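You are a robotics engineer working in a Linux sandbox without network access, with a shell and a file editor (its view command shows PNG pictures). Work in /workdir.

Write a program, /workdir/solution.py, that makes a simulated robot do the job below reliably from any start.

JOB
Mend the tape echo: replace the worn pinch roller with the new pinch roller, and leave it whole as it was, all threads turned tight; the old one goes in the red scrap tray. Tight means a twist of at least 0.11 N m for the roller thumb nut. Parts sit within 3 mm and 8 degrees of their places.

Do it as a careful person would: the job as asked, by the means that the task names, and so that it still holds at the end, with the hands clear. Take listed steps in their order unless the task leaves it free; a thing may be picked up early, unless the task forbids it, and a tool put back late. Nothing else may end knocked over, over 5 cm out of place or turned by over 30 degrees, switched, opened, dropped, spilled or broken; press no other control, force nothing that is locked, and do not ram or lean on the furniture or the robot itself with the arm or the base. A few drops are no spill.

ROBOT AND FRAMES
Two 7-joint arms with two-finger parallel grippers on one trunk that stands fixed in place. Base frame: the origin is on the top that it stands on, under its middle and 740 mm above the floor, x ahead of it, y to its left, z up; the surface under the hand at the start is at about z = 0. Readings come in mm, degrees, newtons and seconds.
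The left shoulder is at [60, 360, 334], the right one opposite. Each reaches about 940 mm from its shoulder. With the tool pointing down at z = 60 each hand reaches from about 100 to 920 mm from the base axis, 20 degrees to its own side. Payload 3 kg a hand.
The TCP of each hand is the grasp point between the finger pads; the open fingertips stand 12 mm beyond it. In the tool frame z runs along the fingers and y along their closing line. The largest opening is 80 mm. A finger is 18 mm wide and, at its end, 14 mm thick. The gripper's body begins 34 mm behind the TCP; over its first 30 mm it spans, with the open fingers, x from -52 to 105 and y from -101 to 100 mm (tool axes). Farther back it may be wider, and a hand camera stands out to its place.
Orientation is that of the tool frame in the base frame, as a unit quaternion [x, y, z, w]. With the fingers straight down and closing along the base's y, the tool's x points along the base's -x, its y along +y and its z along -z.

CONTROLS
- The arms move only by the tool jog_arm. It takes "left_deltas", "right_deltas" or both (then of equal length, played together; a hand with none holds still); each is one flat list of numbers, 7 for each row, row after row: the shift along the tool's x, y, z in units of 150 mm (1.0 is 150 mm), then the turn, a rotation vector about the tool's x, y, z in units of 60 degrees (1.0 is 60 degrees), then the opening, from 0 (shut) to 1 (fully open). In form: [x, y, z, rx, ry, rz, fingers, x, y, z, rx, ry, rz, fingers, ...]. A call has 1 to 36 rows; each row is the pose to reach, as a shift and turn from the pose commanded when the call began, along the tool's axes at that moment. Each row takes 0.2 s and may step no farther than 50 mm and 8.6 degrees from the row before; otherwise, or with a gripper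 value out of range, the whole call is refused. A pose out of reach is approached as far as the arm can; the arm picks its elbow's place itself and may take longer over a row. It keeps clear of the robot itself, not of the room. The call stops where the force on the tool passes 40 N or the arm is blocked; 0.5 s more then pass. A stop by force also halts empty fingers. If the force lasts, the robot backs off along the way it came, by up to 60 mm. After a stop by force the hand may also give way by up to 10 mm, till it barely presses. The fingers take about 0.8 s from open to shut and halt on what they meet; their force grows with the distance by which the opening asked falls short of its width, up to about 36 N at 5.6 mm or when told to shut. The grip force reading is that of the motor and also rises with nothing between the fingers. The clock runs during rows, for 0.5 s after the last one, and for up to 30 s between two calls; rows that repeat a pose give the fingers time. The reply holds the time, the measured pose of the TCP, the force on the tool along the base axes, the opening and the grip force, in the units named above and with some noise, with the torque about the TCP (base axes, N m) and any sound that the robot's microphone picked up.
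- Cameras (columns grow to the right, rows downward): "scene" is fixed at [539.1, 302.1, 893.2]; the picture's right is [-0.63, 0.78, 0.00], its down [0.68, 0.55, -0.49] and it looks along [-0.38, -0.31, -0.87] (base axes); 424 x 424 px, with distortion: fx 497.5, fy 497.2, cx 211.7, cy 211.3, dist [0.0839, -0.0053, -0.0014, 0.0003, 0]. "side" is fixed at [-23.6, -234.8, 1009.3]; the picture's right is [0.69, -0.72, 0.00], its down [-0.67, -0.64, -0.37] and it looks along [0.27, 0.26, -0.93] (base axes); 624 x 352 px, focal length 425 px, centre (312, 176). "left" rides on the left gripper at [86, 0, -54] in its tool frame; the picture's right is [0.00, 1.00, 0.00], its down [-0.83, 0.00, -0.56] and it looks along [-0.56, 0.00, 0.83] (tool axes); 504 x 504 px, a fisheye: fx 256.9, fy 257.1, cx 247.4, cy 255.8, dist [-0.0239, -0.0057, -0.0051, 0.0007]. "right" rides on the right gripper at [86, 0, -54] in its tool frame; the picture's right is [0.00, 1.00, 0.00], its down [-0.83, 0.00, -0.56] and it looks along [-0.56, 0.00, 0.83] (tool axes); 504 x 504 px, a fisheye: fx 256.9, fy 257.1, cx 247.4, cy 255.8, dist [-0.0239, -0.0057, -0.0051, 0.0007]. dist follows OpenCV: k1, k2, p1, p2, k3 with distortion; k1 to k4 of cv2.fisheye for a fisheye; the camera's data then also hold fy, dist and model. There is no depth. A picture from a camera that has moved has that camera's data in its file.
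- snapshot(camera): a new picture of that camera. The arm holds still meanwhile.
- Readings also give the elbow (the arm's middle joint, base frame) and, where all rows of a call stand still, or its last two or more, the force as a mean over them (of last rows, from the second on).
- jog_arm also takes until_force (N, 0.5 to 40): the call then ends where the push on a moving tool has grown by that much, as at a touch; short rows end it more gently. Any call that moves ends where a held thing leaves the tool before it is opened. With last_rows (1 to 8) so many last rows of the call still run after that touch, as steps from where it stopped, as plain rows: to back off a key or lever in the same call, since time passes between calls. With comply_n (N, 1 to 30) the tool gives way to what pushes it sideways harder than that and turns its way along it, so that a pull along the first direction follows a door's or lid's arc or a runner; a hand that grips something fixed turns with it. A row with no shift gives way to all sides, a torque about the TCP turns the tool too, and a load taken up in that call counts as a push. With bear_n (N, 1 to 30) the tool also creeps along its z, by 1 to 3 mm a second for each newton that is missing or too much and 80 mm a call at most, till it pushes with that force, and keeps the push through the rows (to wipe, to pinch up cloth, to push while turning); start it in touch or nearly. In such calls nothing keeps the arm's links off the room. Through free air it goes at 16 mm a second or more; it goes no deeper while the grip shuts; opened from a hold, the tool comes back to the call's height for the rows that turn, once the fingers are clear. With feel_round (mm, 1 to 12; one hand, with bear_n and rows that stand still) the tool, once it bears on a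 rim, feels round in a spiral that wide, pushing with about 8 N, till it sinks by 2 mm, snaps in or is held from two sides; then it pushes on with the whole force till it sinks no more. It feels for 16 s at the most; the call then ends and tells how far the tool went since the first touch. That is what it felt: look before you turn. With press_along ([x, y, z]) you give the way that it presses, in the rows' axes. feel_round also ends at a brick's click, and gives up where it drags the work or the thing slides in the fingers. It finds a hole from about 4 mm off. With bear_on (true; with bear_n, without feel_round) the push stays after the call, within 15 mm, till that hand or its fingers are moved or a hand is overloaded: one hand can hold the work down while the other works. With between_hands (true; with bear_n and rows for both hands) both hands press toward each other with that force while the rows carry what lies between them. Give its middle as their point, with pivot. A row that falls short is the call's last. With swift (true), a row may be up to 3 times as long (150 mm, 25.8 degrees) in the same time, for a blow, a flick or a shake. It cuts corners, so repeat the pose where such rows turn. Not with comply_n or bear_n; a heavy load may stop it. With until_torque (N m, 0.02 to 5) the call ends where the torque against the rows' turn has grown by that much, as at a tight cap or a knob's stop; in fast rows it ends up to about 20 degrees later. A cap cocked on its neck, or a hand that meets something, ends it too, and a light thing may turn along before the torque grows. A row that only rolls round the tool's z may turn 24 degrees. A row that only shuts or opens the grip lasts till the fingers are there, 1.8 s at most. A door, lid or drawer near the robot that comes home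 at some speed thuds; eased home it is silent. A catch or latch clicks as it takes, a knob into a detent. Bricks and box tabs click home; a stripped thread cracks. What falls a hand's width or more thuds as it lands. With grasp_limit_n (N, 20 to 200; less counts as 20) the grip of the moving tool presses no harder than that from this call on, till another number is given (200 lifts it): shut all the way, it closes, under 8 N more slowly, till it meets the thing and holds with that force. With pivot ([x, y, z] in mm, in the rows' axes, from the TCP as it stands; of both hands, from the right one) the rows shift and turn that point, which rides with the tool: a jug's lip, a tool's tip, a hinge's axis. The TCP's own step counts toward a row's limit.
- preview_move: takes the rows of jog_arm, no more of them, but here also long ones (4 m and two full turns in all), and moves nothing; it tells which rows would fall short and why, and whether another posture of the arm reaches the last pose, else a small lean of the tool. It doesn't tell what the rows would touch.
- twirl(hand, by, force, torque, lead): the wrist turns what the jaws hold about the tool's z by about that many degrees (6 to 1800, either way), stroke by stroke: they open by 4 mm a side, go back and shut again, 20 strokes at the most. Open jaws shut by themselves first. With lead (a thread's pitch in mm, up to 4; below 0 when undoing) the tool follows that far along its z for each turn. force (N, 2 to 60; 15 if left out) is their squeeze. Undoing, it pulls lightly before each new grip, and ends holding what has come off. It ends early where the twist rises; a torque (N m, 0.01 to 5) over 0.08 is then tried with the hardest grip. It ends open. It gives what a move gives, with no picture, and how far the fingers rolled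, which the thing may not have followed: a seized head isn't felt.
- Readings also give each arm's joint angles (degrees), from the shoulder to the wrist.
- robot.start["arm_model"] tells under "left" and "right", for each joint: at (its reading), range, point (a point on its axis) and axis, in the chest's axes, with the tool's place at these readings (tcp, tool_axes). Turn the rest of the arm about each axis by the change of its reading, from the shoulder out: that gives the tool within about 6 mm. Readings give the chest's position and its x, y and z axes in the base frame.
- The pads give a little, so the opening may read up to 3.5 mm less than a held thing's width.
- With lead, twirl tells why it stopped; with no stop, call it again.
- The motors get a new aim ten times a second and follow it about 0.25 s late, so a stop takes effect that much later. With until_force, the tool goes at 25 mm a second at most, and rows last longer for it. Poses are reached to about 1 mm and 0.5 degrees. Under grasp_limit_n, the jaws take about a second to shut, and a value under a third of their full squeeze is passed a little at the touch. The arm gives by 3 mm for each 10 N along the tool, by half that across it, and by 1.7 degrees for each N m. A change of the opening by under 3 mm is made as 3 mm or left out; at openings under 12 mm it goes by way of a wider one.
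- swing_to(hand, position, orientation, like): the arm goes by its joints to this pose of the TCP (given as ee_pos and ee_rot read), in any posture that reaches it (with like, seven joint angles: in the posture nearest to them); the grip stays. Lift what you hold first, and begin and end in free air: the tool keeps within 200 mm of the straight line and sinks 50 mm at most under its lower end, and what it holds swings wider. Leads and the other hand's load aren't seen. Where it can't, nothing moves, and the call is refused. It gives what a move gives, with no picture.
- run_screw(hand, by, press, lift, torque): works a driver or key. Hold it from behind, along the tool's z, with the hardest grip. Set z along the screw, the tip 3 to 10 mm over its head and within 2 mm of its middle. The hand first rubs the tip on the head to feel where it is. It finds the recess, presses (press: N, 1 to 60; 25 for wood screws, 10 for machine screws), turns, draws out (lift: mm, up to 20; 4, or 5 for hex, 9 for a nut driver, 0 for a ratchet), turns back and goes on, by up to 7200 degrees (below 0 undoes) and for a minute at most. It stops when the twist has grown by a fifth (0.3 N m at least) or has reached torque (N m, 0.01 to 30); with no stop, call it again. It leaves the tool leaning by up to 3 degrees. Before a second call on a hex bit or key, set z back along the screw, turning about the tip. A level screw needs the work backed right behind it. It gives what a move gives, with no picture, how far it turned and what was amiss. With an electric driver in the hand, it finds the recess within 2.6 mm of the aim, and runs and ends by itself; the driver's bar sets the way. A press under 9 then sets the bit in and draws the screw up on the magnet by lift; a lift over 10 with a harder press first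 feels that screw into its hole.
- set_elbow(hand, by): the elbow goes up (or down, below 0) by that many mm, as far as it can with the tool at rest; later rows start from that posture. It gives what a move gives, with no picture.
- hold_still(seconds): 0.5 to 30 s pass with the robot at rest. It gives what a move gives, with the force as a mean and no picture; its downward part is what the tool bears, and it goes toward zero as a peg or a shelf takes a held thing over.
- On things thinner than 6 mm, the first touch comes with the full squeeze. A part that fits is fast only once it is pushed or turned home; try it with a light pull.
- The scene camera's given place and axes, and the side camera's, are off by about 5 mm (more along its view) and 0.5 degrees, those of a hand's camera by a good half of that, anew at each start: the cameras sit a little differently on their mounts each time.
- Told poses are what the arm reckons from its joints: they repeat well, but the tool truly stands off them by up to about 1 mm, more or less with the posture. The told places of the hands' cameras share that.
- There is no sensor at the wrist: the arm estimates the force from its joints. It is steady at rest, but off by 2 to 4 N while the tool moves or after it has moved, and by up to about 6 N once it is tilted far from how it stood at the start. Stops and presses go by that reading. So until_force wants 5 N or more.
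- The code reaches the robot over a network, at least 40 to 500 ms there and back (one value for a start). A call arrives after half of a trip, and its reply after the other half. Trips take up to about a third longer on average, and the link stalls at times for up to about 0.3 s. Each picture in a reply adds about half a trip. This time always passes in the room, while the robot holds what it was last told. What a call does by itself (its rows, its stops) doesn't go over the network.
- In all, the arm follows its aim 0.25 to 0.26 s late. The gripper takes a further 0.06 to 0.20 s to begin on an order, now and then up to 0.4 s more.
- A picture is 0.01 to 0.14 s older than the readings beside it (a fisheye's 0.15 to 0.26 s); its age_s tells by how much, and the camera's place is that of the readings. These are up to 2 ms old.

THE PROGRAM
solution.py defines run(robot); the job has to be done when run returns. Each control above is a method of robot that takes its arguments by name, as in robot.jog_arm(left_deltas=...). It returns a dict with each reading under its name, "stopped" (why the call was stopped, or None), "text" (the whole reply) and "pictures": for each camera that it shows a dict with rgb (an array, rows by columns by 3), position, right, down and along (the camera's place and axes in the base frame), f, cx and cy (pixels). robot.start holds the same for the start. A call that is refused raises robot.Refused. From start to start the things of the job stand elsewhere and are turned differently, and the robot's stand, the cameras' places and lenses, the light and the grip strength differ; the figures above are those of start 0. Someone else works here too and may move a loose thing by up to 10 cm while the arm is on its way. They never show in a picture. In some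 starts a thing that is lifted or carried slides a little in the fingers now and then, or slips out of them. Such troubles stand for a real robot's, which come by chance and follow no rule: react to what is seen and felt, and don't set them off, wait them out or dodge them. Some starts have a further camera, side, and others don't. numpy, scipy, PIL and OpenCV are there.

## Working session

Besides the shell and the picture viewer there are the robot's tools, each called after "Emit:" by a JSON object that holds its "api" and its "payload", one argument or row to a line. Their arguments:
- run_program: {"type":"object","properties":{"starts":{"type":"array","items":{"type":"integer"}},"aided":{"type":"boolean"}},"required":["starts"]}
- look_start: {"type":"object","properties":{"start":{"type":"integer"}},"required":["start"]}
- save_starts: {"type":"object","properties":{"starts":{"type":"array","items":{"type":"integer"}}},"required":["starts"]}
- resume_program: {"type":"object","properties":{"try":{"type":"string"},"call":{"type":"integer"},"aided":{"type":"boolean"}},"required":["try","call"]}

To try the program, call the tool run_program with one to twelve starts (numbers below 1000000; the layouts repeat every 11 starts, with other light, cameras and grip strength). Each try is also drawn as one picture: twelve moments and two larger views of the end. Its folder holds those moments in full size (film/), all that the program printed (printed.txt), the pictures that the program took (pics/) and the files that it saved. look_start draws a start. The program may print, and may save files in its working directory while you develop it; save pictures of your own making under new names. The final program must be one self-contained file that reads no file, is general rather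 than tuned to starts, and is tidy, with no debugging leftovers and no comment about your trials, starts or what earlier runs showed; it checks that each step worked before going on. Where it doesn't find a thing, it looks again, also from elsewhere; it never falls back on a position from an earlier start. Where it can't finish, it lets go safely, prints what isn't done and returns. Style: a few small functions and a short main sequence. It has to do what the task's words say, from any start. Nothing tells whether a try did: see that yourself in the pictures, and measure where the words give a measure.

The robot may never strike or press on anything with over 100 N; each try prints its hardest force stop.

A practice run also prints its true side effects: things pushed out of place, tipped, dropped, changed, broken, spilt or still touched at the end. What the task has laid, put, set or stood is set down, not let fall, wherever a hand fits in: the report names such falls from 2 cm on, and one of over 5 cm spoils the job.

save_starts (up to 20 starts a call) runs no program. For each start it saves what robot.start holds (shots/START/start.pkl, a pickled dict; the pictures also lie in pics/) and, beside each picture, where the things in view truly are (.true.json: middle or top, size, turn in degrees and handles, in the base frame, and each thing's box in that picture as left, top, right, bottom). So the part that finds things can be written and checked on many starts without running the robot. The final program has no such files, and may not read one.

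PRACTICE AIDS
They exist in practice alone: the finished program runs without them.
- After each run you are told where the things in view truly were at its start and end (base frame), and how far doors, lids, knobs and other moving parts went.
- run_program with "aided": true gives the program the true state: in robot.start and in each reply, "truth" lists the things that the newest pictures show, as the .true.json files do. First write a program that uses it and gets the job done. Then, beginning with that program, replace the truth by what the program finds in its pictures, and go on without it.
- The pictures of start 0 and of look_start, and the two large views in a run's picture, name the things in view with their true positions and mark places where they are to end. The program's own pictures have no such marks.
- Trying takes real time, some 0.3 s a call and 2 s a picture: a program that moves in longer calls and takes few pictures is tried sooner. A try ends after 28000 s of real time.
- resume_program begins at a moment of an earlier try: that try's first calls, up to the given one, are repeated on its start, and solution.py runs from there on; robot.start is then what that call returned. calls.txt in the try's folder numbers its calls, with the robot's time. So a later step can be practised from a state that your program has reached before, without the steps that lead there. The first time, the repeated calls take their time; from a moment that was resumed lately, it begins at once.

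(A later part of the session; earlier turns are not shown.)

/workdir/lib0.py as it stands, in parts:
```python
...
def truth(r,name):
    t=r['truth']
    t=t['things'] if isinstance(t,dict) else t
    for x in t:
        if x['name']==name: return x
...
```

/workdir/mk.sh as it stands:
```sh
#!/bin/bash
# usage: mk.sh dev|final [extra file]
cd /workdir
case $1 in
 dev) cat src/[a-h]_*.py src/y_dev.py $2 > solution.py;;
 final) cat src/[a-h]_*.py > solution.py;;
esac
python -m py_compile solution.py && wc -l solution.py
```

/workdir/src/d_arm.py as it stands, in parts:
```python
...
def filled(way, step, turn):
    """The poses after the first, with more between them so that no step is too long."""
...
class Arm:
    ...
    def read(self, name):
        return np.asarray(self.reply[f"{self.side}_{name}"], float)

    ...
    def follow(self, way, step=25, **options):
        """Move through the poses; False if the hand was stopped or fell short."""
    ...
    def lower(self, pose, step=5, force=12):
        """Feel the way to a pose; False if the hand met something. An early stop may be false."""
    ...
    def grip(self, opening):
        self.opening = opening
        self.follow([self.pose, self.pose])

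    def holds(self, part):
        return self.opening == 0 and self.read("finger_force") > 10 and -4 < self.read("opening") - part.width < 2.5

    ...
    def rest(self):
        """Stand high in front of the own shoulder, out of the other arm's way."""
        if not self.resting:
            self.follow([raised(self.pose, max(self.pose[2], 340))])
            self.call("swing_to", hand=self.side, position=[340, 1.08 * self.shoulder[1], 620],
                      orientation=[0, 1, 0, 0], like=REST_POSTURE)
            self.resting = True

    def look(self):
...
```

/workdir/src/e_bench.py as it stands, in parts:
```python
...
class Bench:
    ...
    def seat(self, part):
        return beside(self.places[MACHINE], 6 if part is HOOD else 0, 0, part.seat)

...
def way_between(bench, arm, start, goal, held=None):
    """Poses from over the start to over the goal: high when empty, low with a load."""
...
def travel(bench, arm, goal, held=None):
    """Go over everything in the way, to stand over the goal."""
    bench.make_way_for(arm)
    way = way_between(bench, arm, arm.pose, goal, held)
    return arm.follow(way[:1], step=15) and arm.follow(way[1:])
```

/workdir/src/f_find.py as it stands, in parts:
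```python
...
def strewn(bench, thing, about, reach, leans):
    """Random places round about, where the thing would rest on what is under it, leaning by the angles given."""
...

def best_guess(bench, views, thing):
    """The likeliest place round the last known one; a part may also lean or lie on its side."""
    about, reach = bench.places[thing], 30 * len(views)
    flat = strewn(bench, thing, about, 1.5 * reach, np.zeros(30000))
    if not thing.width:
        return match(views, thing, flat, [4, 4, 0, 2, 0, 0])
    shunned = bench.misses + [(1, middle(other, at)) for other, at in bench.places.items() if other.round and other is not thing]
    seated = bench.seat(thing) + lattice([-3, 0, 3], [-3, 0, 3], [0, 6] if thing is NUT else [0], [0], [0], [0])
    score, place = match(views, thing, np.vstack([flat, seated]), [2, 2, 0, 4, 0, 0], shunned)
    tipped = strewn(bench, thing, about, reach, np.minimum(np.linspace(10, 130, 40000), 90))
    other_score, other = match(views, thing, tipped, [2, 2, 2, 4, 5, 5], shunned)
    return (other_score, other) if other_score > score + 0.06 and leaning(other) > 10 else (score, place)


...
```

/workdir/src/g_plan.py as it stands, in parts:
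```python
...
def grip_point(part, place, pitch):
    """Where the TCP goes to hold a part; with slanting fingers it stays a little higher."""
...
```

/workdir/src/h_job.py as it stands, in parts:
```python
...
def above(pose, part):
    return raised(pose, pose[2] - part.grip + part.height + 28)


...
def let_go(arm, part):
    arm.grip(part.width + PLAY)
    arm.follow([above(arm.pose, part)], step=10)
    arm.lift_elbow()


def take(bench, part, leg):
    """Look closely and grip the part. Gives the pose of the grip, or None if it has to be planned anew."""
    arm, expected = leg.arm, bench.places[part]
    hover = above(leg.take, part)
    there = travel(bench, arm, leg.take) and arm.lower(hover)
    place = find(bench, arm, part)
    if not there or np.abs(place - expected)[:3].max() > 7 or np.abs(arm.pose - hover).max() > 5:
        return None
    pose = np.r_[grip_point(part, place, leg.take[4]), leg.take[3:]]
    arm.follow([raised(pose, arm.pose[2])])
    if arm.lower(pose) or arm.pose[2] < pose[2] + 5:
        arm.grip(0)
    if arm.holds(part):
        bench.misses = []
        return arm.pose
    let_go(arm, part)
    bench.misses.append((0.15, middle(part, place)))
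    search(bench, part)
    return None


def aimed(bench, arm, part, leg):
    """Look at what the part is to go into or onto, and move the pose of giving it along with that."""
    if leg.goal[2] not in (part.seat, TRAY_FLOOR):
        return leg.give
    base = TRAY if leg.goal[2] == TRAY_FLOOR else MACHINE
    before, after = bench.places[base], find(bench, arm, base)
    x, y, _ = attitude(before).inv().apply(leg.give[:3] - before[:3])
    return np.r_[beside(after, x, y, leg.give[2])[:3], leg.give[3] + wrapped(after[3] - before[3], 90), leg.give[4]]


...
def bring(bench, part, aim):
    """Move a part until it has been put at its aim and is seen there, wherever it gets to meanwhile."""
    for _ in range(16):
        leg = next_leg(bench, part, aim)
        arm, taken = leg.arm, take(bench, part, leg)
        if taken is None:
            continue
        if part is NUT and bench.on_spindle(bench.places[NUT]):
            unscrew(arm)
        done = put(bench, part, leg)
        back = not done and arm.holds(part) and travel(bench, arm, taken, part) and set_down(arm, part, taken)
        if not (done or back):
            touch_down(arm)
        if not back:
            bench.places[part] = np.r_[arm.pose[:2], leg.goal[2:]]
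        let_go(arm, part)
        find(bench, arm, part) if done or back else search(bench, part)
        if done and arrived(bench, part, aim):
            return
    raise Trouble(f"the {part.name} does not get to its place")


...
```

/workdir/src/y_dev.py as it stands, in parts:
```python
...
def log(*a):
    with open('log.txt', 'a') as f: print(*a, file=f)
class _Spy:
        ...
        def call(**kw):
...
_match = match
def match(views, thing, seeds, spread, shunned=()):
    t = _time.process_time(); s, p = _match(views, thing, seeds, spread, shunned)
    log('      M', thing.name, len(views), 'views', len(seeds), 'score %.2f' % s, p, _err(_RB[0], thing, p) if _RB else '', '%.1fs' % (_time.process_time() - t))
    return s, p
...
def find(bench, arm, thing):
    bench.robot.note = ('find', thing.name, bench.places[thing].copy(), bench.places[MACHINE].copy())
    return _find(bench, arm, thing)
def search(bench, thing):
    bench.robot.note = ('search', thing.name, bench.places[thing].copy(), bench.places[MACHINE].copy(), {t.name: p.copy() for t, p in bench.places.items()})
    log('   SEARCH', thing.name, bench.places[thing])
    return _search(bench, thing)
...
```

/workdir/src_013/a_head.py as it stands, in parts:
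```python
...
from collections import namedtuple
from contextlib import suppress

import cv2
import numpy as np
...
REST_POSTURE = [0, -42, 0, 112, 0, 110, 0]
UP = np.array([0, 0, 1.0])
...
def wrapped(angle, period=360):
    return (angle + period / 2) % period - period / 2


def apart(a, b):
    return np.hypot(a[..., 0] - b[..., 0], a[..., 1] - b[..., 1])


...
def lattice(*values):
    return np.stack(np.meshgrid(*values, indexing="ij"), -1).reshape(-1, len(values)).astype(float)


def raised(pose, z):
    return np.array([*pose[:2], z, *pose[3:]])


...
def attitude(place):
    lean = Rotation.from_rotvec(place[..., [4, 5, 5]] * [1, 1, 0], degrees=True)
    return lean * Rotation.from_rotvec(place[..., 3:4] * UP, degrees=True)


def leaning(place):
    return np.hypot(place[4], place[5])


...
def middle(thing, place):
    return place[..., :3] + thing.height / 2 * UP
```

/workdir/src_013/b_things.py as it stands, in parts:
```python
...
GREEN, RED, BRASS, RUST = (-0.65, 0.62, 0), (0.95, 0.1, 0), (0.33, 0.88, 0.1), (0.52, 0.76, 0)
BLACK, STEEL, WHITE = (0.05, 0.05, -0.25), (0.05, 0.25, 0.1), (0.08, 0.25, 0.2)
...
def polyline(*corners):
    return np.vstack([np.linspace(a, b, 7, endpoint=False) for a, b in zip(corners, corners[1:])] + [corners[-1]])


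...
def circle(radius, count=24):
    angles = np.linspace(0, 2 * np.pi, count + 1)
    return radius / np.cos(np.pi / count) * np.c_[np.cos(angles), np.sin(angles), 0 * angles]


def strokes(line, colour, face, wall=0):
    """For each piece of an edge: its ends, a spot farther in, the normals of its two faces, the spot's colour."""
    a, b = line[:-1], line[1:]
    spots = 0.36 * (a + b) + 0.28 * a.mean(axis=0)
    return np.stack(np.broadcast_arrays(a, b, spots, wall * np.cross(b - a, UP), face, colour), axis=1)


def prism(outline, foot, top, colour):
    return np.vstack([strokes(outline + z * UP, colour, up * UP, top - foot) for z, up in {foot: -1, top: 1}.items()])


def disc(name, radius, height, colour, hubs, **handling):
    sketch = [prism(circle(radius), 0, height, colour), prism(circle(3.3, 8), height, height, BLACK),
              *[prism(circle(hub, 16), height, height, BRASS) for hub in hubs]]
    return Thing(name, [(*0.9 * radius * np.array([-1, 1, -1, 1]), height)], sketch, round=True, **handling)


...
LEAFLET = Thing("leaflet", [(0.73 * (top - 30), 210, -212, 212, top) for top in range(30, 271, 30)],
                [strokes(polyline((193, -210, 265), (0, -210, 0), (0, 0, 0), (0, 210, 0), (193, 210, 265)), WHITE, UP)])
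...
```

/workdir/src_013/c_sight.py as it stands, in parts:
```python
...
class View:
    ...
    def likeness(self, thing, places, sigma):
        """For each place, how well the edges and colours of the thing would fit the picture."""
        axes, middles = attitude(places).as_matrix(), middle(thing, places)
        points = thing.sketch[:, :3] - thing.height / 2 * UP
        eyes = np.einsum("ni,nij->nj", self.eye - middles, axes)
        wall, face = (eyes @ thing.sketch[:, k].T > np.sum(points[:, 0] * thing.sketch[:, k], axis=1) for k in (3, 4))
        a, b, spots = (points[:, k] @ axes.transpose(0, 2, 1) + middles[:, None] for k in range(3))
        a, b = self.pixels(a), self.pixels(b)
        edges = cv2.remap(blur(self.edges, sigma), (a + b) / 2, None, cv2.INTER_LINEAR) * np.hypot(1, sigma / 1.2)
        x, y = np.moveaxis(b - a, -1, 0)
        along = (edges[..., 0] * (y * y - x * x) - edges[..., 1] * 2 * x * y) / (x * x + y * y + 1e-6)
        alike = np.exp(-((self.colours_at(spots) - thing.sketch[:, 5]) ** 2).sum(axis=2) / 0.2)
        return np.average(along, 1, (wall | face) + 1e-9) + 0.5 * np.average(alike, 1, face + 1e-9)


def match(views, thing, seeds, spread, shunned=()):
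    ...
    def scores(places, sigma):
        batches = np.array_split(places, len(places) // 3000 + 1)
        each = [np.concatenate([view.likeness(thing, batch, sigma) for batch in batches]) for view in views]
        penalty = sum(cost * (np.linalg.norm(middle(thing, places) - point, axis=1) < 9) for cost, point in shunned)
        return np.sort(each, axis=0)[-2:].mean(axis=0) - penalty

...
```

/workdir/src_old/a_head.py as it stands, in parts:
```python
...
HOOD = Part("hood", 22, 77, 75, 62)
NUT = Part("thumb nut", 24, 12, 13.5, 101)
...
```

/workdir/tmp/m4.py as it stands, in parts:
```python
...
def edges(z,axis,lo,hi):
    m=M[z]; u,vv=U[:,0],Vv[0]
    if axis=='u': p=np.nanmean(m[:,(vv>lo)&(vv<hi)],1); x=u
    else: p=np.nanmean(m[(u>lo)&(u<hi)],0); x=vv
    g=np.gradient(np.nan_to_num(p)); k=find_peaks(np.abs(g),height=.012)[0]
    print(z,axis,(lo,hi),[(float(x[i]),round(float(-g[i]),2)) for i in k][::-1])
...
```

View /workdir/tmp/a.png

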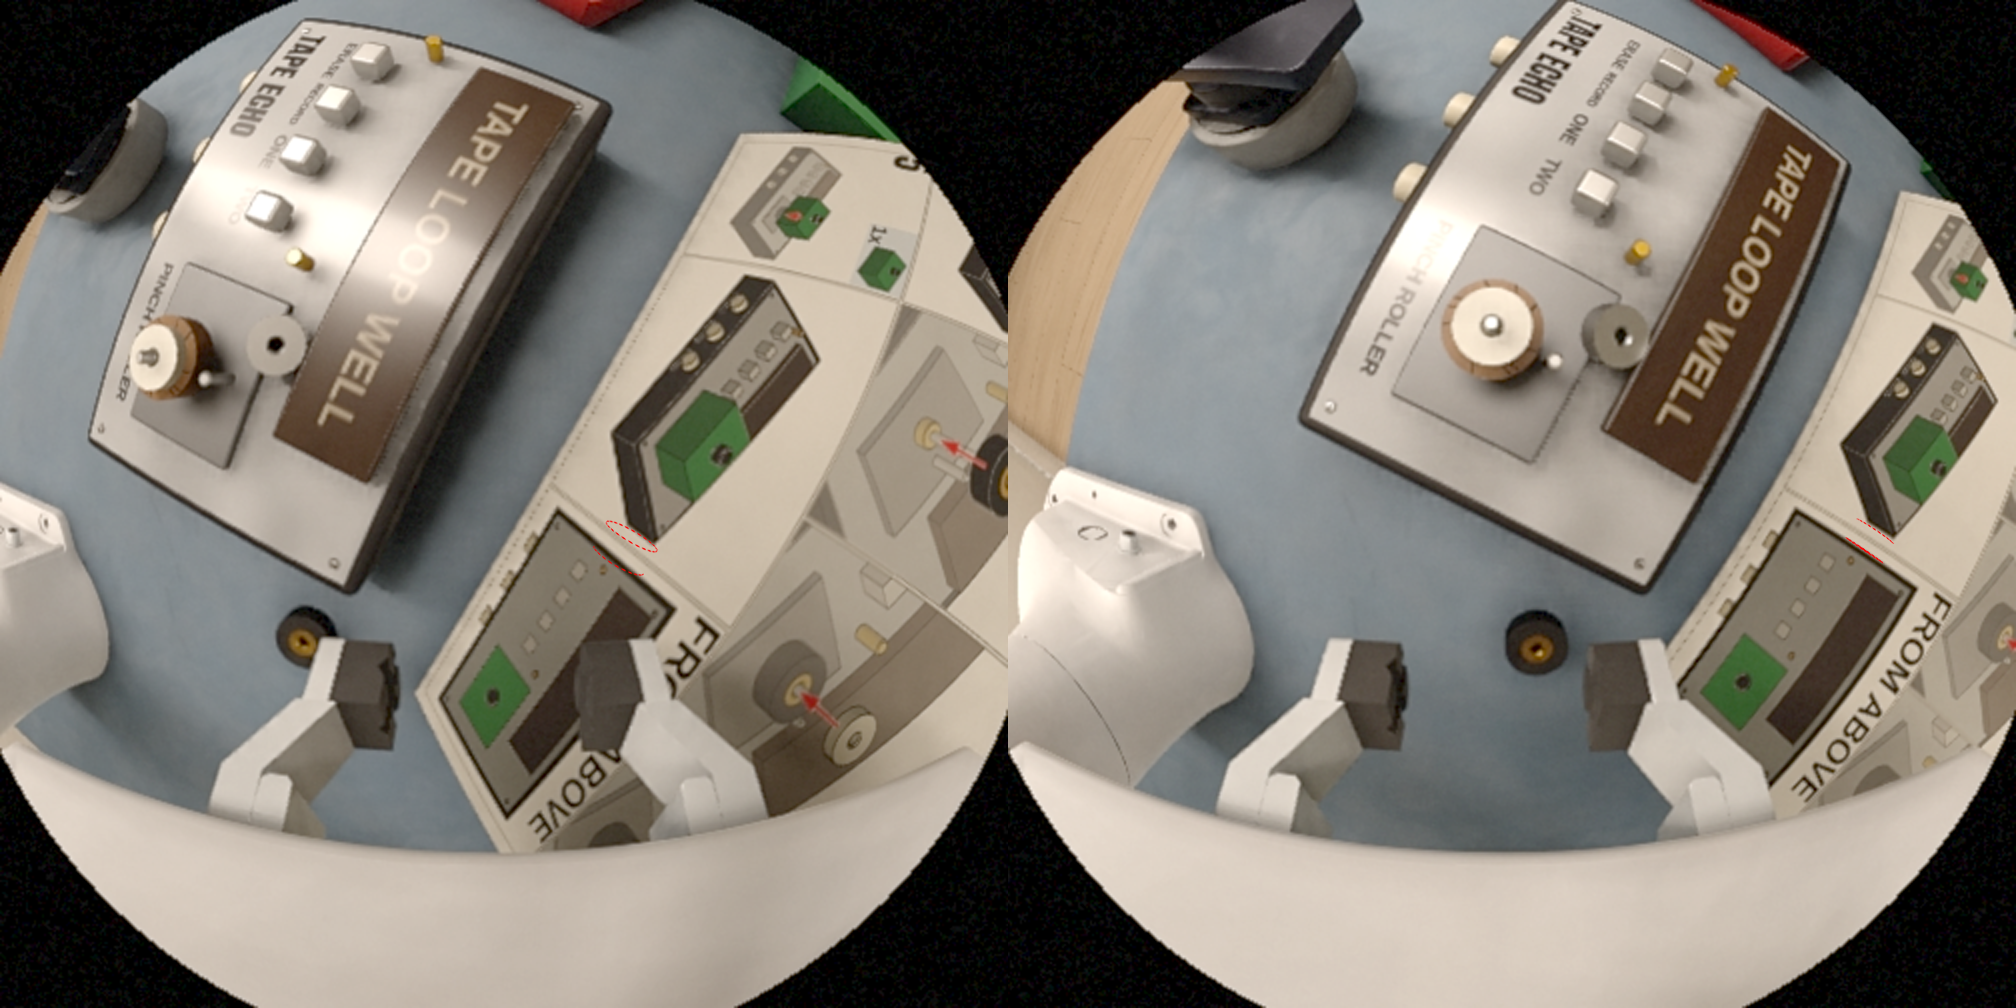

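```bash
cd /workdir; cp src/c_sight.py tmp/c_sight_old.py; cp src/b_things.py tmp/b_things_old.py; python - <<'E'
def sub(f,a,b):
    s=open('src/'+f).read(); assert s.count(a)==1,(f,a,s.count(a)); open('src/'+f,'w').write(s.replace(a,b))
sub('b_things.py','''    sketch = [prism(circle(radius), 0, height, colour), prism(circle(3.3, 8), height, height, BLACK),
              *[prism(circle(hub, 16), height, height, BRASS) for hub in hubs]]
''','''    """A disc is sketched as seen from x, with the two flanks of its wall."""
    flanks = np.vstack([strokes(polyline((0, y, 0), (0, y, height)), colour, (1, 0, 0)) for y in (-radius, radius)])
    flanks[:, 2] = flanks[:, 2] * [0, 0.6, 1] + [0.8 * radius, 0, 0]
    rings = [strokes(line + z * UP, tone, up * UP) for z, up in ((0, -1), (height, 1))
             for line, tone in [(circle(3.3, 8), BLACK)] + [(circle(hub, 12), BRASS) for hub in hubs]]
    sketch = [prism(circle(radius), 0, height, colour), flanks, *rings]
''')
sub('c_sight.py','''        axes, middles = attitude(places).as_matrix(), middle(thing, places)
        points = thing.sketch[:, :3] - thing.height / 2 * UP
        eyes = np.einsum("ni,nij->nj", self.eye - middles, axes)
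''','''        turn, middles = attitude(places), middle(thing, places)
        if thing.round:
            x, y, _ = turn.inv().apply(self.eye - middles).T
            turn = turn * Rotation.from_rotvec(np.arctan2(y, x)[:, None] * UP)
        axes, eyes = turn.as_matrix(), turn.inv().apply(self.eye - middles)
        points = thing.sketch[:, :3] - thing.height / 2 * UP
''')
sub('c_sight.py','''        along = (edges[..., 0] * (y * y - x * x) - edges[..., 1] * 2 * x * y) / (x * x + y * y + 1e-6)
''','''        length = np.hypot(x, y) + 1e-6
        cos, sin, weights = (y * y - x * x) / length ** 2, -2 * x * y / length ** 2, (wall | face) * np.minimum(length, 4) + 1e-9
        weights *= 1.01 - sum(term * np.average(term, 1, weights, keepdims=True) for term in (cos, sin))
''')
sub('c_sight.py','''np.average(along, 1, (wall | face) + 1e-9)''','''np.average(edges[..., 0] * cos + edges[..., 1] * sin, 1, weights)''')
E
cat tmp/e3.py; cat tmp/e5.py; cat tmp/e2.py
```

```text
from lib2 import *
old=pickle.load(open('/workdir/tmp/cal_b.pkl','rb'))
rng=np.random.default_rng(0); out=[]
def near(v,th,p):
    turn=th in (HOOD,MACHINE,TRAY)
    p=p+[*rng.uniform(-3,3,2),0,rng.uniform(-2,2)*turn,0,0]
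    return match([v],th,p+lattice(range(-12,13,2),range(-12,13,2),[0],range(-6,7,3) if turn else [0],[0],[0]),[1.5,1.5,0,1.5*turn,0,0])
for r in I:
    if not(r['note'] and r['note'][0]=='find' and r['note'][1] in r['T']) or r['run'][:3]!='012': continue
    name=r['note'][1]; t=r['T'][name]; th=TH[name]
    if t['tilt']>3 or np.linalg.norm(np.array(t['centre'])-r['pos'])>190: continue
    true=tplace(r['T'],name); v=view(r); H=handframe(r)
    s,b=near(v,th,true); o=dict(f=r['f'],run=r['run'],side=r['side'],name=name,z=true[2],s=s,b=b,err=H.inv().apply((b-true)[:3])[:2]*[-1,1],dyaw=(b-true)[3])
    d=CAL[r['run'],r['side']][0]-old[r['run'],r['side']]*[1,-1,1]; o['dcal']=d
    if 'echo' in r['T'] and true[2]>60 and np.linalg.norm(true[:2]-r['note'][3][:2])<12:
        m=tplace(r['T'],'echo')
        if name!='hood': m[:2]=true[:2]
        else: m=beside(true,-6,0,0)
        o['ms'],mb=near(v,MACHINE,m); o['merr']=H.inv().apply((mb-m)[:3])[:2]*[-1,1]; o['myaw']=(mb-m)[3]
    out.append(o)
pickle.dump(out,open('e3.pkl','wb'))
for k in sorted({(o['name'],round(o['z']/4)*4) for o in out}):
    O=[o for o in out if (o['name'],round(o['z']/4)*4)==k]; E=np.array([o['err'] for o in O])
    print(k,len(O),'mean',E.mean(0),'sd',E.std(0),'max',np.abs(E).max(0),'score',np.percentile([o['s'] for o in O],[0,10,50,100]),'yaw',np.percentile([o['dyaw'] for o in O],[0,50,100]) if k[0]=='hood' else '')
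    O=[o for o in O if 'ms' in o]
    if O: E=np.array([o['merr'] for o in O]); print('        machine',len(O),E.mean(0),E.std(0),np.abs(E).max(0),np.percentile([o['ms'] for o in O],[0,10,50,100]),np.percentile([o['myaw'] for o in O],[0,50,100]))
O=[o for o in out if o['name']!='hood']; E=np.array([o['err'] for o in O]); D=np.array([[*o['dcal'],1] for o in O])
c=np.linalg.lstsq(D,E,rcond=None)[0]; print(c.T,E.std(0),(E-D@c).std(0))
from lib2 import *
rng=np.random.default_rng(0); out=[]
def near(v,th,p):
    turn=th in (HOOD,MACHINE,TRAY)
    return match([v],th,p+lattice(range(-12,13,2),range(-12,13,2),[0],range(-6,7,3) if turn else [0],[0],[0]),[1.5,1.5,0,1.5*turn,0,0])
R=[r for r in I if r['note'] and r['note'][0]=='find' and r['run'][:3]=='012' and r['note'][1] in r['T']]
for r in R[::2]:
    v=view(r); here=tplace(r['T'],r['note'][1])
    if np.linalg.norm(here[:3]-r['pos'])>190: continue
    for th in (NUT,WASHER,WORN,NEW,HOOD):
        p=here.copy(); spindle=np.linalg.norm(here[:2]-r['note'][3][:2])<12 and here[2]>60
        if spindle: p[2]=th.seat
        else: p[:2]+=rng.uniform(-25,25,2)
        if th.name in r['T'] and apart(tplace(r['T'],th.name),p)<40: continue
        s,b=near(v,th,p); out.append((th.name,r['note'][1],'spindle' if spindle else 'z%d'%(round(p[2]/10)*10),s,r['f'],b))
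pickle.dump(out,open('e5.pkl','wb'))
for k in sorted({o[:3] for o in out}):
    S=[o[3] for o in out if o[:3]==k]; print(k,len(S),np.percentile(S,[50,100]))
from lib2 import *
print(np.percentile([s for _,s in CAL.values()],[0,10,50,100]))
old=pickle.load(open('/workdir/tmp/cal_b.pkl','rb')); d=np.array([CAL[k][0]*[1,-1,1]-old[k] for k in old]); print(d.mean(0),d.std(0),np.abs(d).max(0))
xs,ys=np.arange(40,640,12),np.arange(-660,660,12)
for run,rs in surveys().items():
    t0=time.time(); V=[view(r) for r in rs]; T={}
    for r in rs: T.update(r['T'])
    s,h=match(V,HOOD,lattice(xs,ys,[62],range(-90,90,15),[0],[0]),[4,4,0,4,0,0]); line=[run[-2:],'hood %.2f'%s,(h-tplace(T,'hood'))[[0,1,3]]]
    s,m=match(V,MACHINE,np.array([beside(h+[0,0,0,a,0,0],-6,0,0) for a in(0,180)]*8),[2,2,0,1,0,0]); line+=['mach %.2f'%s,(m-beside(tplace(T,'hood'),-6,0,0))[[0,1,3]]]
    s,m=match(V,TRAY,lattice(xs,ys,[0],range(0,90,15),[0],[0]),[4,4,0,4,0,0]); d=(m-tplace(T,'tray')); d[3]=wrapped(d[3],90); line+=['tray %.2f'%s,d[[0,1,3]]]
    s,m=match(V,NEW,lattice(np.arange(40,640,5),np.arange(-660,660,5),[0],[0],[0],[0]),[2,2,0,0,0,0]); line+=['new %.2f'%s,(m-tplace(T,'new roller'))[[0,1]]]
    s,m=match(V,LEAFLET,lattice(xs,ys,[0],range(-60,61,6),[0],[0]),[6,6,0,2,0,0]); line+=['leaf %.2f'%s,(m-tplace(T,'leaflet'))[[0,1,3]]]
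    print(*[np.round(x,1) if isinstance(x,np.ndarray) else x for x in line],'%.0fs'%(time.time()-t0),flush=True)
```

```bash
cd /workdir; python - <<'E'
def sub(f,a,b):
    s=open('src/'+f).read(); assert s.count(a)==1,(f,a,s.count(a)); open('src/'+f,'w').write(s.replace(a,b))
sub('c_sight.py','''def match(views, thing, seeds, spread, shunned=()):''','''def match(views, thing, seeds, spread, doubt=lambda places: 0):''')
sub('c_sight.py','''        penalty = sum(cost * (np.linalg.norm(middle(thing, places) - point, axis=1) < 9) for cost, point in shunned)
        return np.sort(each, axis=0)[-2:].mean(axis=0) - penalty''','''        return np.sort(each, axis=0)[-2:].mean(axis=0) - doubt(places)''')
sub('y_dev.py','''def match(views, thing, seeds, spread, shunned=()):
    t = _time.process_time(); s, p = _match(views, thing, seeds, spread, shunned)''','''def match(views, thing, seeds, *more):
    t = _time.process_time(); s, p = _match(views, thing, seeds, *more)''')
s=open('src/f_find.py').read()
a=s.index('def best_guess('); b=s.index('def search(')
s=s[:a]+'''def doubts(bench, part, places):
    """A part is hardly far away, in the leaflet's pictures, where another one is, or where the fingers missed it."""
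    middles, leaflet = middle(part, places), bench.places[LEAFLET]
    x, y, _ = attitude(leaflet).inv().apply(middles - leaflet[:3]).T
    others = [(1, middle(other, at)) for other, at in bench.places.items() if other.round and other is not part]
    return (sum(cost * (np.linalg.norm(middles - point, axis=1) < 9) for cost, point in others + bench.misses)
            + ((x > 0) & (abs(y) < 215)) + np.maximum(0, apart(places, bench.places[part]) - 100) / 1500)


def best_guess(bench, views, thing):
    """The likeliest place round the last known one; a part may also lean or lie on its side."""
    about, reach, doubt = bench.places[thing], 30 * len(views), partial(doubts, bench, thing)
    flat = strewn(bench, thing, about, 1.5 * reach, np.zeros(30000))
    if not thing.width:
        return match(views, thing, flat, [4, 4, 0, 2, 0, 0])
    seated = bench.seat(thing) + lattice([-3, 0, 3], [-3, 0, 3], [0, 6] if thing is NUT else [0], [0], [0], [0])
    score, place = match(views, thing, np.vstack([flat, seated]), [2, 2, 0, 4, 0, 0], doubt)
    tipped = strewn(bench, thing, about, reach, np.minimum(np.linspace(10, 130, 40000), 90))
    other_score, other = match(views, thing, tipped, [2, 2, 2, 4, 5, 5], doubt)
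    return (other_score, other) if other_score > score + 0.06 and leaning(other) > 10 else (score, place)


'''+s[b:]
open('src/f_find.py','w').write(s)
sub('a_head.py','from contextlib import suppress\n','from contextlib import suppress\nfrom functools import partial\n')
sub('d_arm.py','''        if not self.resting:
            self.follow([raised(self.pose, max(self.pose[2], 340))])
            self.call("swing_to", hand=self.side, position=[340, 1.08 * self.shoulder[1], 620],
                      orientation=[0, 1, 0, 0], like=REST_POSTURE)
            self.resting = True
''','''        home = np.array([340, 1.08 * self.shoulder[1], 620, 0, 0])
        for share in 0, 0.3, 0.3, 0.5, 0.5, 0.5:
            if self.resting:
                return
            self.follow([raised(self.pose, max(self.pose[2], 340))])
            if share:
                self.follow([self.pose + share * (raised(home, 400) - self.pose)])
            with suppress(self.robot.Refused):
                self.call("swing_to", hand=self.side, position=home[:3].tolist(), orientation=[0, 1, 0, 0], like=REST_POSTURE)
                self.resting = True
''')
sub('h_job.py','''    there = travel(bench, arm, leg.take) and arm.lower(hover)
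    place = find(bench, arm, part)
    if not there or np.abs(place - expected)[:3].max() > 7 or np.abs(arm.pose - hover).max() > 5:
        return None
    pose = np.r_[grip_point(part, place, leg.take[4]), leg.take[3:]]
    arm.follow([raised(pose, arm.pose[2])])
    if arm.lower(pose) or arm.pose[2] < pose[2] + 5:
        arm.grip(0)
    if arm.holds(part):
        bench.misses = []
        return arm.pose
    let_go(arm, part)
    bench.misses.append((0.15, middle(part, place)))
''','''    if travel(bench, arm, leg.take) and arm.lower(hover):
        place = find(bench, arm, part)
        if np.abs(place - expected)[:3].max() > 7 or np.abs(arm.pose - hover).max() > 5:
            return None
        pose = np.r_[grip_point(part, place, leg.take[4]), leg.take[3:]]
        arm.follow([raised(pose, arm.pose[2])])
        if arm.lower(pose) or arm.pose[2] < pose[2] + 5:
            arm.grip(0)
    if arm.holds(part):
        bench.misses = []
        return arm.pose
    let_go(arm, part)
    bench.misses.append((0.15, middle(part, bench.places[part])))
''')
E
cat > tmp/drops.py <<'E'

# ---- drop practice: the fingers open by chance during a carry
import os as _os
_chance = np.random.default_rng()
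_put, _count = put, {}
def put(bench, part, leg):
    arm = leg.arm
    _count[part] = _count.get(part, 0)
    if _chance.random() < 0.62 and leaning(bench.places[part]) < 8 and _count[part] < 5:
        _count[part] += 1
        way = way_between(bench, arm, arm.pose, leg.give, part)
        poses = filled([arm.pose, way[0]], 15, 7.5) + filled(way, 25, 7.5)
        k = int(min(_chance.integers(1, 13), len(poses) - 1))
        rows = arm.rows(poses[:k + 2])
        flat = list(rows.values())[0]
        for i in range(max(k - 2, 0), len(flat) // 7): flat[7 * i + 6] = (part.width + 12) / 80
        log('   DROP', part.name, 'row', k, 'of', len(poses))
        arm.call('jog_arm', **rows)
        arm.grip(0)
        if not arm.holds(part): return False
    return _put(bench, part, leg)
_views_round = views_round
def views_round(bench, place):
    g = _views_round(bench, place)
    first = [next(g) for _ in range(4)]
    bench.first_views = first
    yield from first
    yield from g
_search2 = search
def search(bench, thing):
    try: _search2(bench, thing)
    except Trouble as e: log('   NOTFOUND', e)
    t = bench.robot.truth.get(thing.name)
    if t and thing.width:
        p = bench.places[thing]; tilt = min(t['tilt'], 180 - t['tilt']) if thing.round else t['tilt']
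        e = middle(thing, p) - t['centre']; l = leaning(p); l = min(l, abs(180 - l)) if thing.round else l
        wrong = np.abs(e).max() > 7 or abs(l - tilt) > 20
        log('   RESULT', thing.name, 'WRONG' if wrong else 'right', e, 'lean %.0f' % leaning(p), 'true', t['centre'], t['tilt'])
        if wrong:
            a = np.radians(np.arange(0, 360, 10))
            seeds = np.array([[*t['centre'][:2], t['centre'][2] - thing.height / 2, y, tilt * np.cos(b), tilt * np.sin(b)] for b in a for y in ([0] if thing.round else range(0, 180, 15))])
            s, q = match(bench.first_views, thing, seeds, [1, 1, 0, 3, 3 * (tilt > 5), 3 * (tilt > 5)])
            if tilt <= 5: q[4:] = 0
            if thing is HOOD: q[3] = p[3] + wrapped(q[3] - p[3], 180)
            bench.places[thing] = q
E
sed -i 's/for _ in range(16):/for _ in range(24):/' src/h_job.py; ./mk.sh dev tmp/drops.py; cd tmp; sed -i "s/!='012'/ not in ('012','013','015')/" e3.py; sed -i 's/^    d=CAL.*/    o["dcal"]=np.zeros(3)/; s/^old=.*//; /^O=\[o for o in out if o\[.name.\]!=.hood/,$d' e3.py; time python e3.py
```

```text
954 solution.pyTraceback (most recent call last):
  File "/workdir/tmp/e3.py", line 11, in <module>
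    if t['tilt']>3 or np.linalg.norm(np.array(t['centre'])-r['pos'])>190: continue
       ~^^^^^^^^
KeyError: 'tilt'

real	1m1.609s
user	1m2.354s
sys	0m0.671s
```

```bash
cd /workdir/tmp; sed -i "s/    if t\['tilt'\]>3 or/    if name in ('tray','tape echo') or t['tilt']>3 or/" e3.py; time python e3.py; python e5.py
```

```text
('hood', 0) 93 mean [-0.65  0.04] sd [0.7  0.56] max [3.12 2.62] score [0.76 0.84 0.94 1.07] yaw [-1.33 -0.04  1.25]
('hood', 64) 71 mean [-0.45  0.01] sd [0.52 0.5 ] max [1.61 1.11] score [0.74 0.82 0.91 1.05] yaw [-1.06  0.05  1.07]
        machine 71 [-2.88 -0.36] [2.97 1.65] [9.42 5.87] [0.13 0.41 0.44 0.53] [-2.46 -1.22  2.86]
('new roller', 0) 49 mean [ 0.02 -0.08] sd [0.7  0.52] max [1.63 1.57] score [0.59 0.76 0.89 1.08] yaw 
('new roller', 72) 37 mean [-0.26 -0.05] sd [0.78 0.47] max [2.05 1.09] score [0.43 0.53 0.64 0.85] yaw 
('new roller', 76) 30 mean [-0.35 -0.08] sd [0.62 0.59] max [1.86 1.58] score [0.5  0.54 0.63 0.91] yaw 
        machine 30 [-0.61  0.08] [0.84 0.75] [2.43 2.  ] [0.5  0.59 0.68 0.76] [-0.75 -0.26  0.84]
('thumb nut', 72) 65 mean [-0.01  0.01] sd [0.58 0.5 ] max [1.66 1.24] score [0.74 0.79 0.84 0.97] yaw 
('thumb nut', 100) 66 mean [-0.21 -0.07] sd [0.65 0.48] max [2.08 1.24] score [0.7  0.76 0.83 1.14] yaw 
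        machine 66 [-0.65 -0.22] [0.78 0.71] [2.71 1.64] [0.5  0.58 0.76 0.91] [-1.33 -0.31  0.48]
('thumb nut', 108) 23 mean [-0.54 -0.63] sd [0.48 0.28] max [1.82 1.12] score [0.78 0.8  0.85 0.96] yaw 
        machine 4 [-0.63 -0.43] [0.48 0.35] [1.08 0.87] [0.77 0.78 0.79 0.84] [-0.83 -0.75 -0.23]
('washer', 72) 81 mean [-0.04 -0.07] sd [0.66 0.5 ] max [2.12 1.3 ] score [0.95 1.01 1.11 1.23] yaw 
('washer', 92) 65 mean [0.1  0.04] sd [0.6  0.47] max [1.86 1.5 ] score [0.63 0.86 0.98 1.13] yaw 
        machine 65 [-0.71  0.08] [0.7 0.6] [2.72 1.53] [0.49 0.54 0.71 0.83] [-1.2  -0.35  0.51]
('worn roller', 4) 34 mean [-0.23 -0.11] sd [0.66 0.56] max [2.1  1.66] score [0.63 0.67 0.8  0.93] yaw 
('worn roller', 72) 42 mean [-0.28 -0.1 ] sd [0.45 0.54] max [1.1  1.79] score [0.62 0.75 0.83 0.97] yaw 
('worn roller', 76) 37 mean [-0.22  0.1 ] sd [0.5  0.65] max [1.42 1.44] score [0.63 0.67 0.72 0.84] yaw 
        machine 37 [-0.38  0.11] [0.79 0.64] [1.97 1.46] [0.44 0.48 0.64 0.76] [-1.27 -0.26  0.48]
('hood', 'new roller', 'spindle') 1 [0.28 0.28]
('hood', 'new roller', 'z0') 10 [0.28 0.37]
('hood', 'new roller', 'z70') 7 [0.3  0.35]
('hood', 'thumb nut', 'spindle') 14 [0.26 0.27]
('hood', 'thumb nut', 'z110') 9 [0.32 0.37]
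('hood', 'thumb nut', 'z70') 11 [0.34 0.4 ]
('hood', 'washer', 'spindle') 12 [0.23 0.27]
('hood', 'washer', 'z70') 13 [0.35 0.39]
('hood', 'worn roller', 'spindle') 12 [0.21 0.3 ]
('hood', 'worn roller', 'z0') 1 [0.31 0.31]
('hood', 'worn roller', 'z70') 8 [0.35 0.47]
('new roller', 'hood', 'spindle') 14 [0.07 0.17]
('new roller', 'hood', 'z0') 21 [0.14 0.28]
('new roller', 'thumb nut', 'spindle') 11 [0.4  0.43]
('new roller', 'thumb nut', 'z70') 11 [0.24 0.45]
('new roller', 'washer', 'spindle') 11 [0.34 0.37]
('new roller', 'washer', 'z70') 13 [0.25 0.38]
('new roller', 'worn roller', 'spindle') 12 [0.53 0.57]
('new roller', 'worn roller', 'z0') 1 [0.62 0.62]
('new roller', 'worn roller', 'z70') 8 [0.42 0.69]
('thumb nut', 'hood', 'spindle') 15 [0.37 0.58]
('thumb nut', 'hood', 'z0') 21 [0.18 0.38]
('thumb nut', 'new roller', 'spindle') 1 [0.37 0.37]
('thumb nut', 'new roller', 'z0') 10 [0.33 0.4 ]
('thumb nut', 'new roller', 'z70') 7 [0.31 0.36]
('thumb nut', 'washer', 'spindle') 12 [0.57 0.62]
('thumb nut', 'washer', 'z70') 13 [0.87 0.93]
('thumb nut', 'worn roller', 'spindle') 12 [0.34 0.57]
('thumb nut', 'worn roller', 'z0') 1 [0.19 0.19]
('thumb nut', 'worn roller', 'z70') 8 [0.29 0.36]
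('washer', 'hood', 'spindle') 15 [0.39 0.43]
('washer', 'hood', 'z0') 21 [0.14 0.43]
('washer', 'new roller', 'spindle') 1 [0.27 0.27]
('washer', 'new roller', 'z0') 10 [0.32 0.37]
('washer', 'new roller', 'z70') 6 [0.3  0.38]
('washer', 'thumb nut', 'z70') 11 [0.52 0.85]
('washer', 'worn roller', 'spindle') 12 [0.31 0.43]
('washer', 'worn roller', 'z0') 1 [0.19 0.19]
('washer', 'worn roller', 'z70') 8 [0.28 0.34]
('worn roller', 'hood', 'spindle') 16 [0.08 0.18]
('worn roller', 'hood', 'z0') 21 [0.11 0.24]
('worn roller', 'new roller', 'spindle') 1 [0.51 0.51]
('worn roller', 'new roller', 'z0') 10 [0.55 0.75]
('worn roller', 'new roller', 'z70') 7 [0.37 0.66]
('worn roller', 'thumb nut', 'spindle') 3 [0.27 0.34]
('worn roller', 'thumb nut', 'z110') 9 [0.24 0.26]
('worn roller', 'thumb nut', 'z70') 11 [0.26 0.34]
('worn roller', 'washer', 'spindle') 1 [0.33 0.33]
('worn roller', 'washer', 'z70') 13 [0.33 0.36]
real	2m33.028s
user	2m34.912s
sys	0m1.551s
```

```bash
cd /workdir; python - <<'E'
def sub(f,a,b):
    s=open('src/'+f).read(); assert s.count(a)==1,(f,a,s.count(a)); open('src/'+f,'w').write(s.replace(a,b))
s=open('src/h_job.py').read()
a=s.index('def take('); b=s.index('def aimed(')
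s=s[:a]+'''def reach(bench, arm, part, pose):
    """Stand just over the pose of a grip."""
    near = apart(arm.pose, pose) < 12 and np.abs(arm.pose - pose)[3:].max() < 3
    return (near or travel(bench, arm, pose)) and arm.lower(above(pose, part))


def take(bench, part, leg):
    """Look closely and grip the part. Gives the pose of the grip, or None if it has to be planned anew."""
    arm, expected = leg.arm, bench.places[part]
    if reach(bench, arm, part, leg.take):
        place = find(bench, arm, part)
        if np.abs(place - expected)[:3].max() > 7:
            return None
        pose = np.r_[grip_point(part, place, leg.take[4]), leg.take[3:]]
        if reach(bench, arm, part, pose) and (arm.lower(pose) or arm.pose[2] < pose[2] + 5):
            arm.grip(0)
    if arm.holds(part):
        bench.misses = []
        return arm.pose
    let_go(arm, part)
    bench.misses.append((0.15, middle(part, bench.places[part])))
    search(bench, part)
    return None


'''+s[b:]
open('src/h_job.py','w').write(s)
E
./mk.sh dev tmp/drops.py
```

```text
958 solution.py
```

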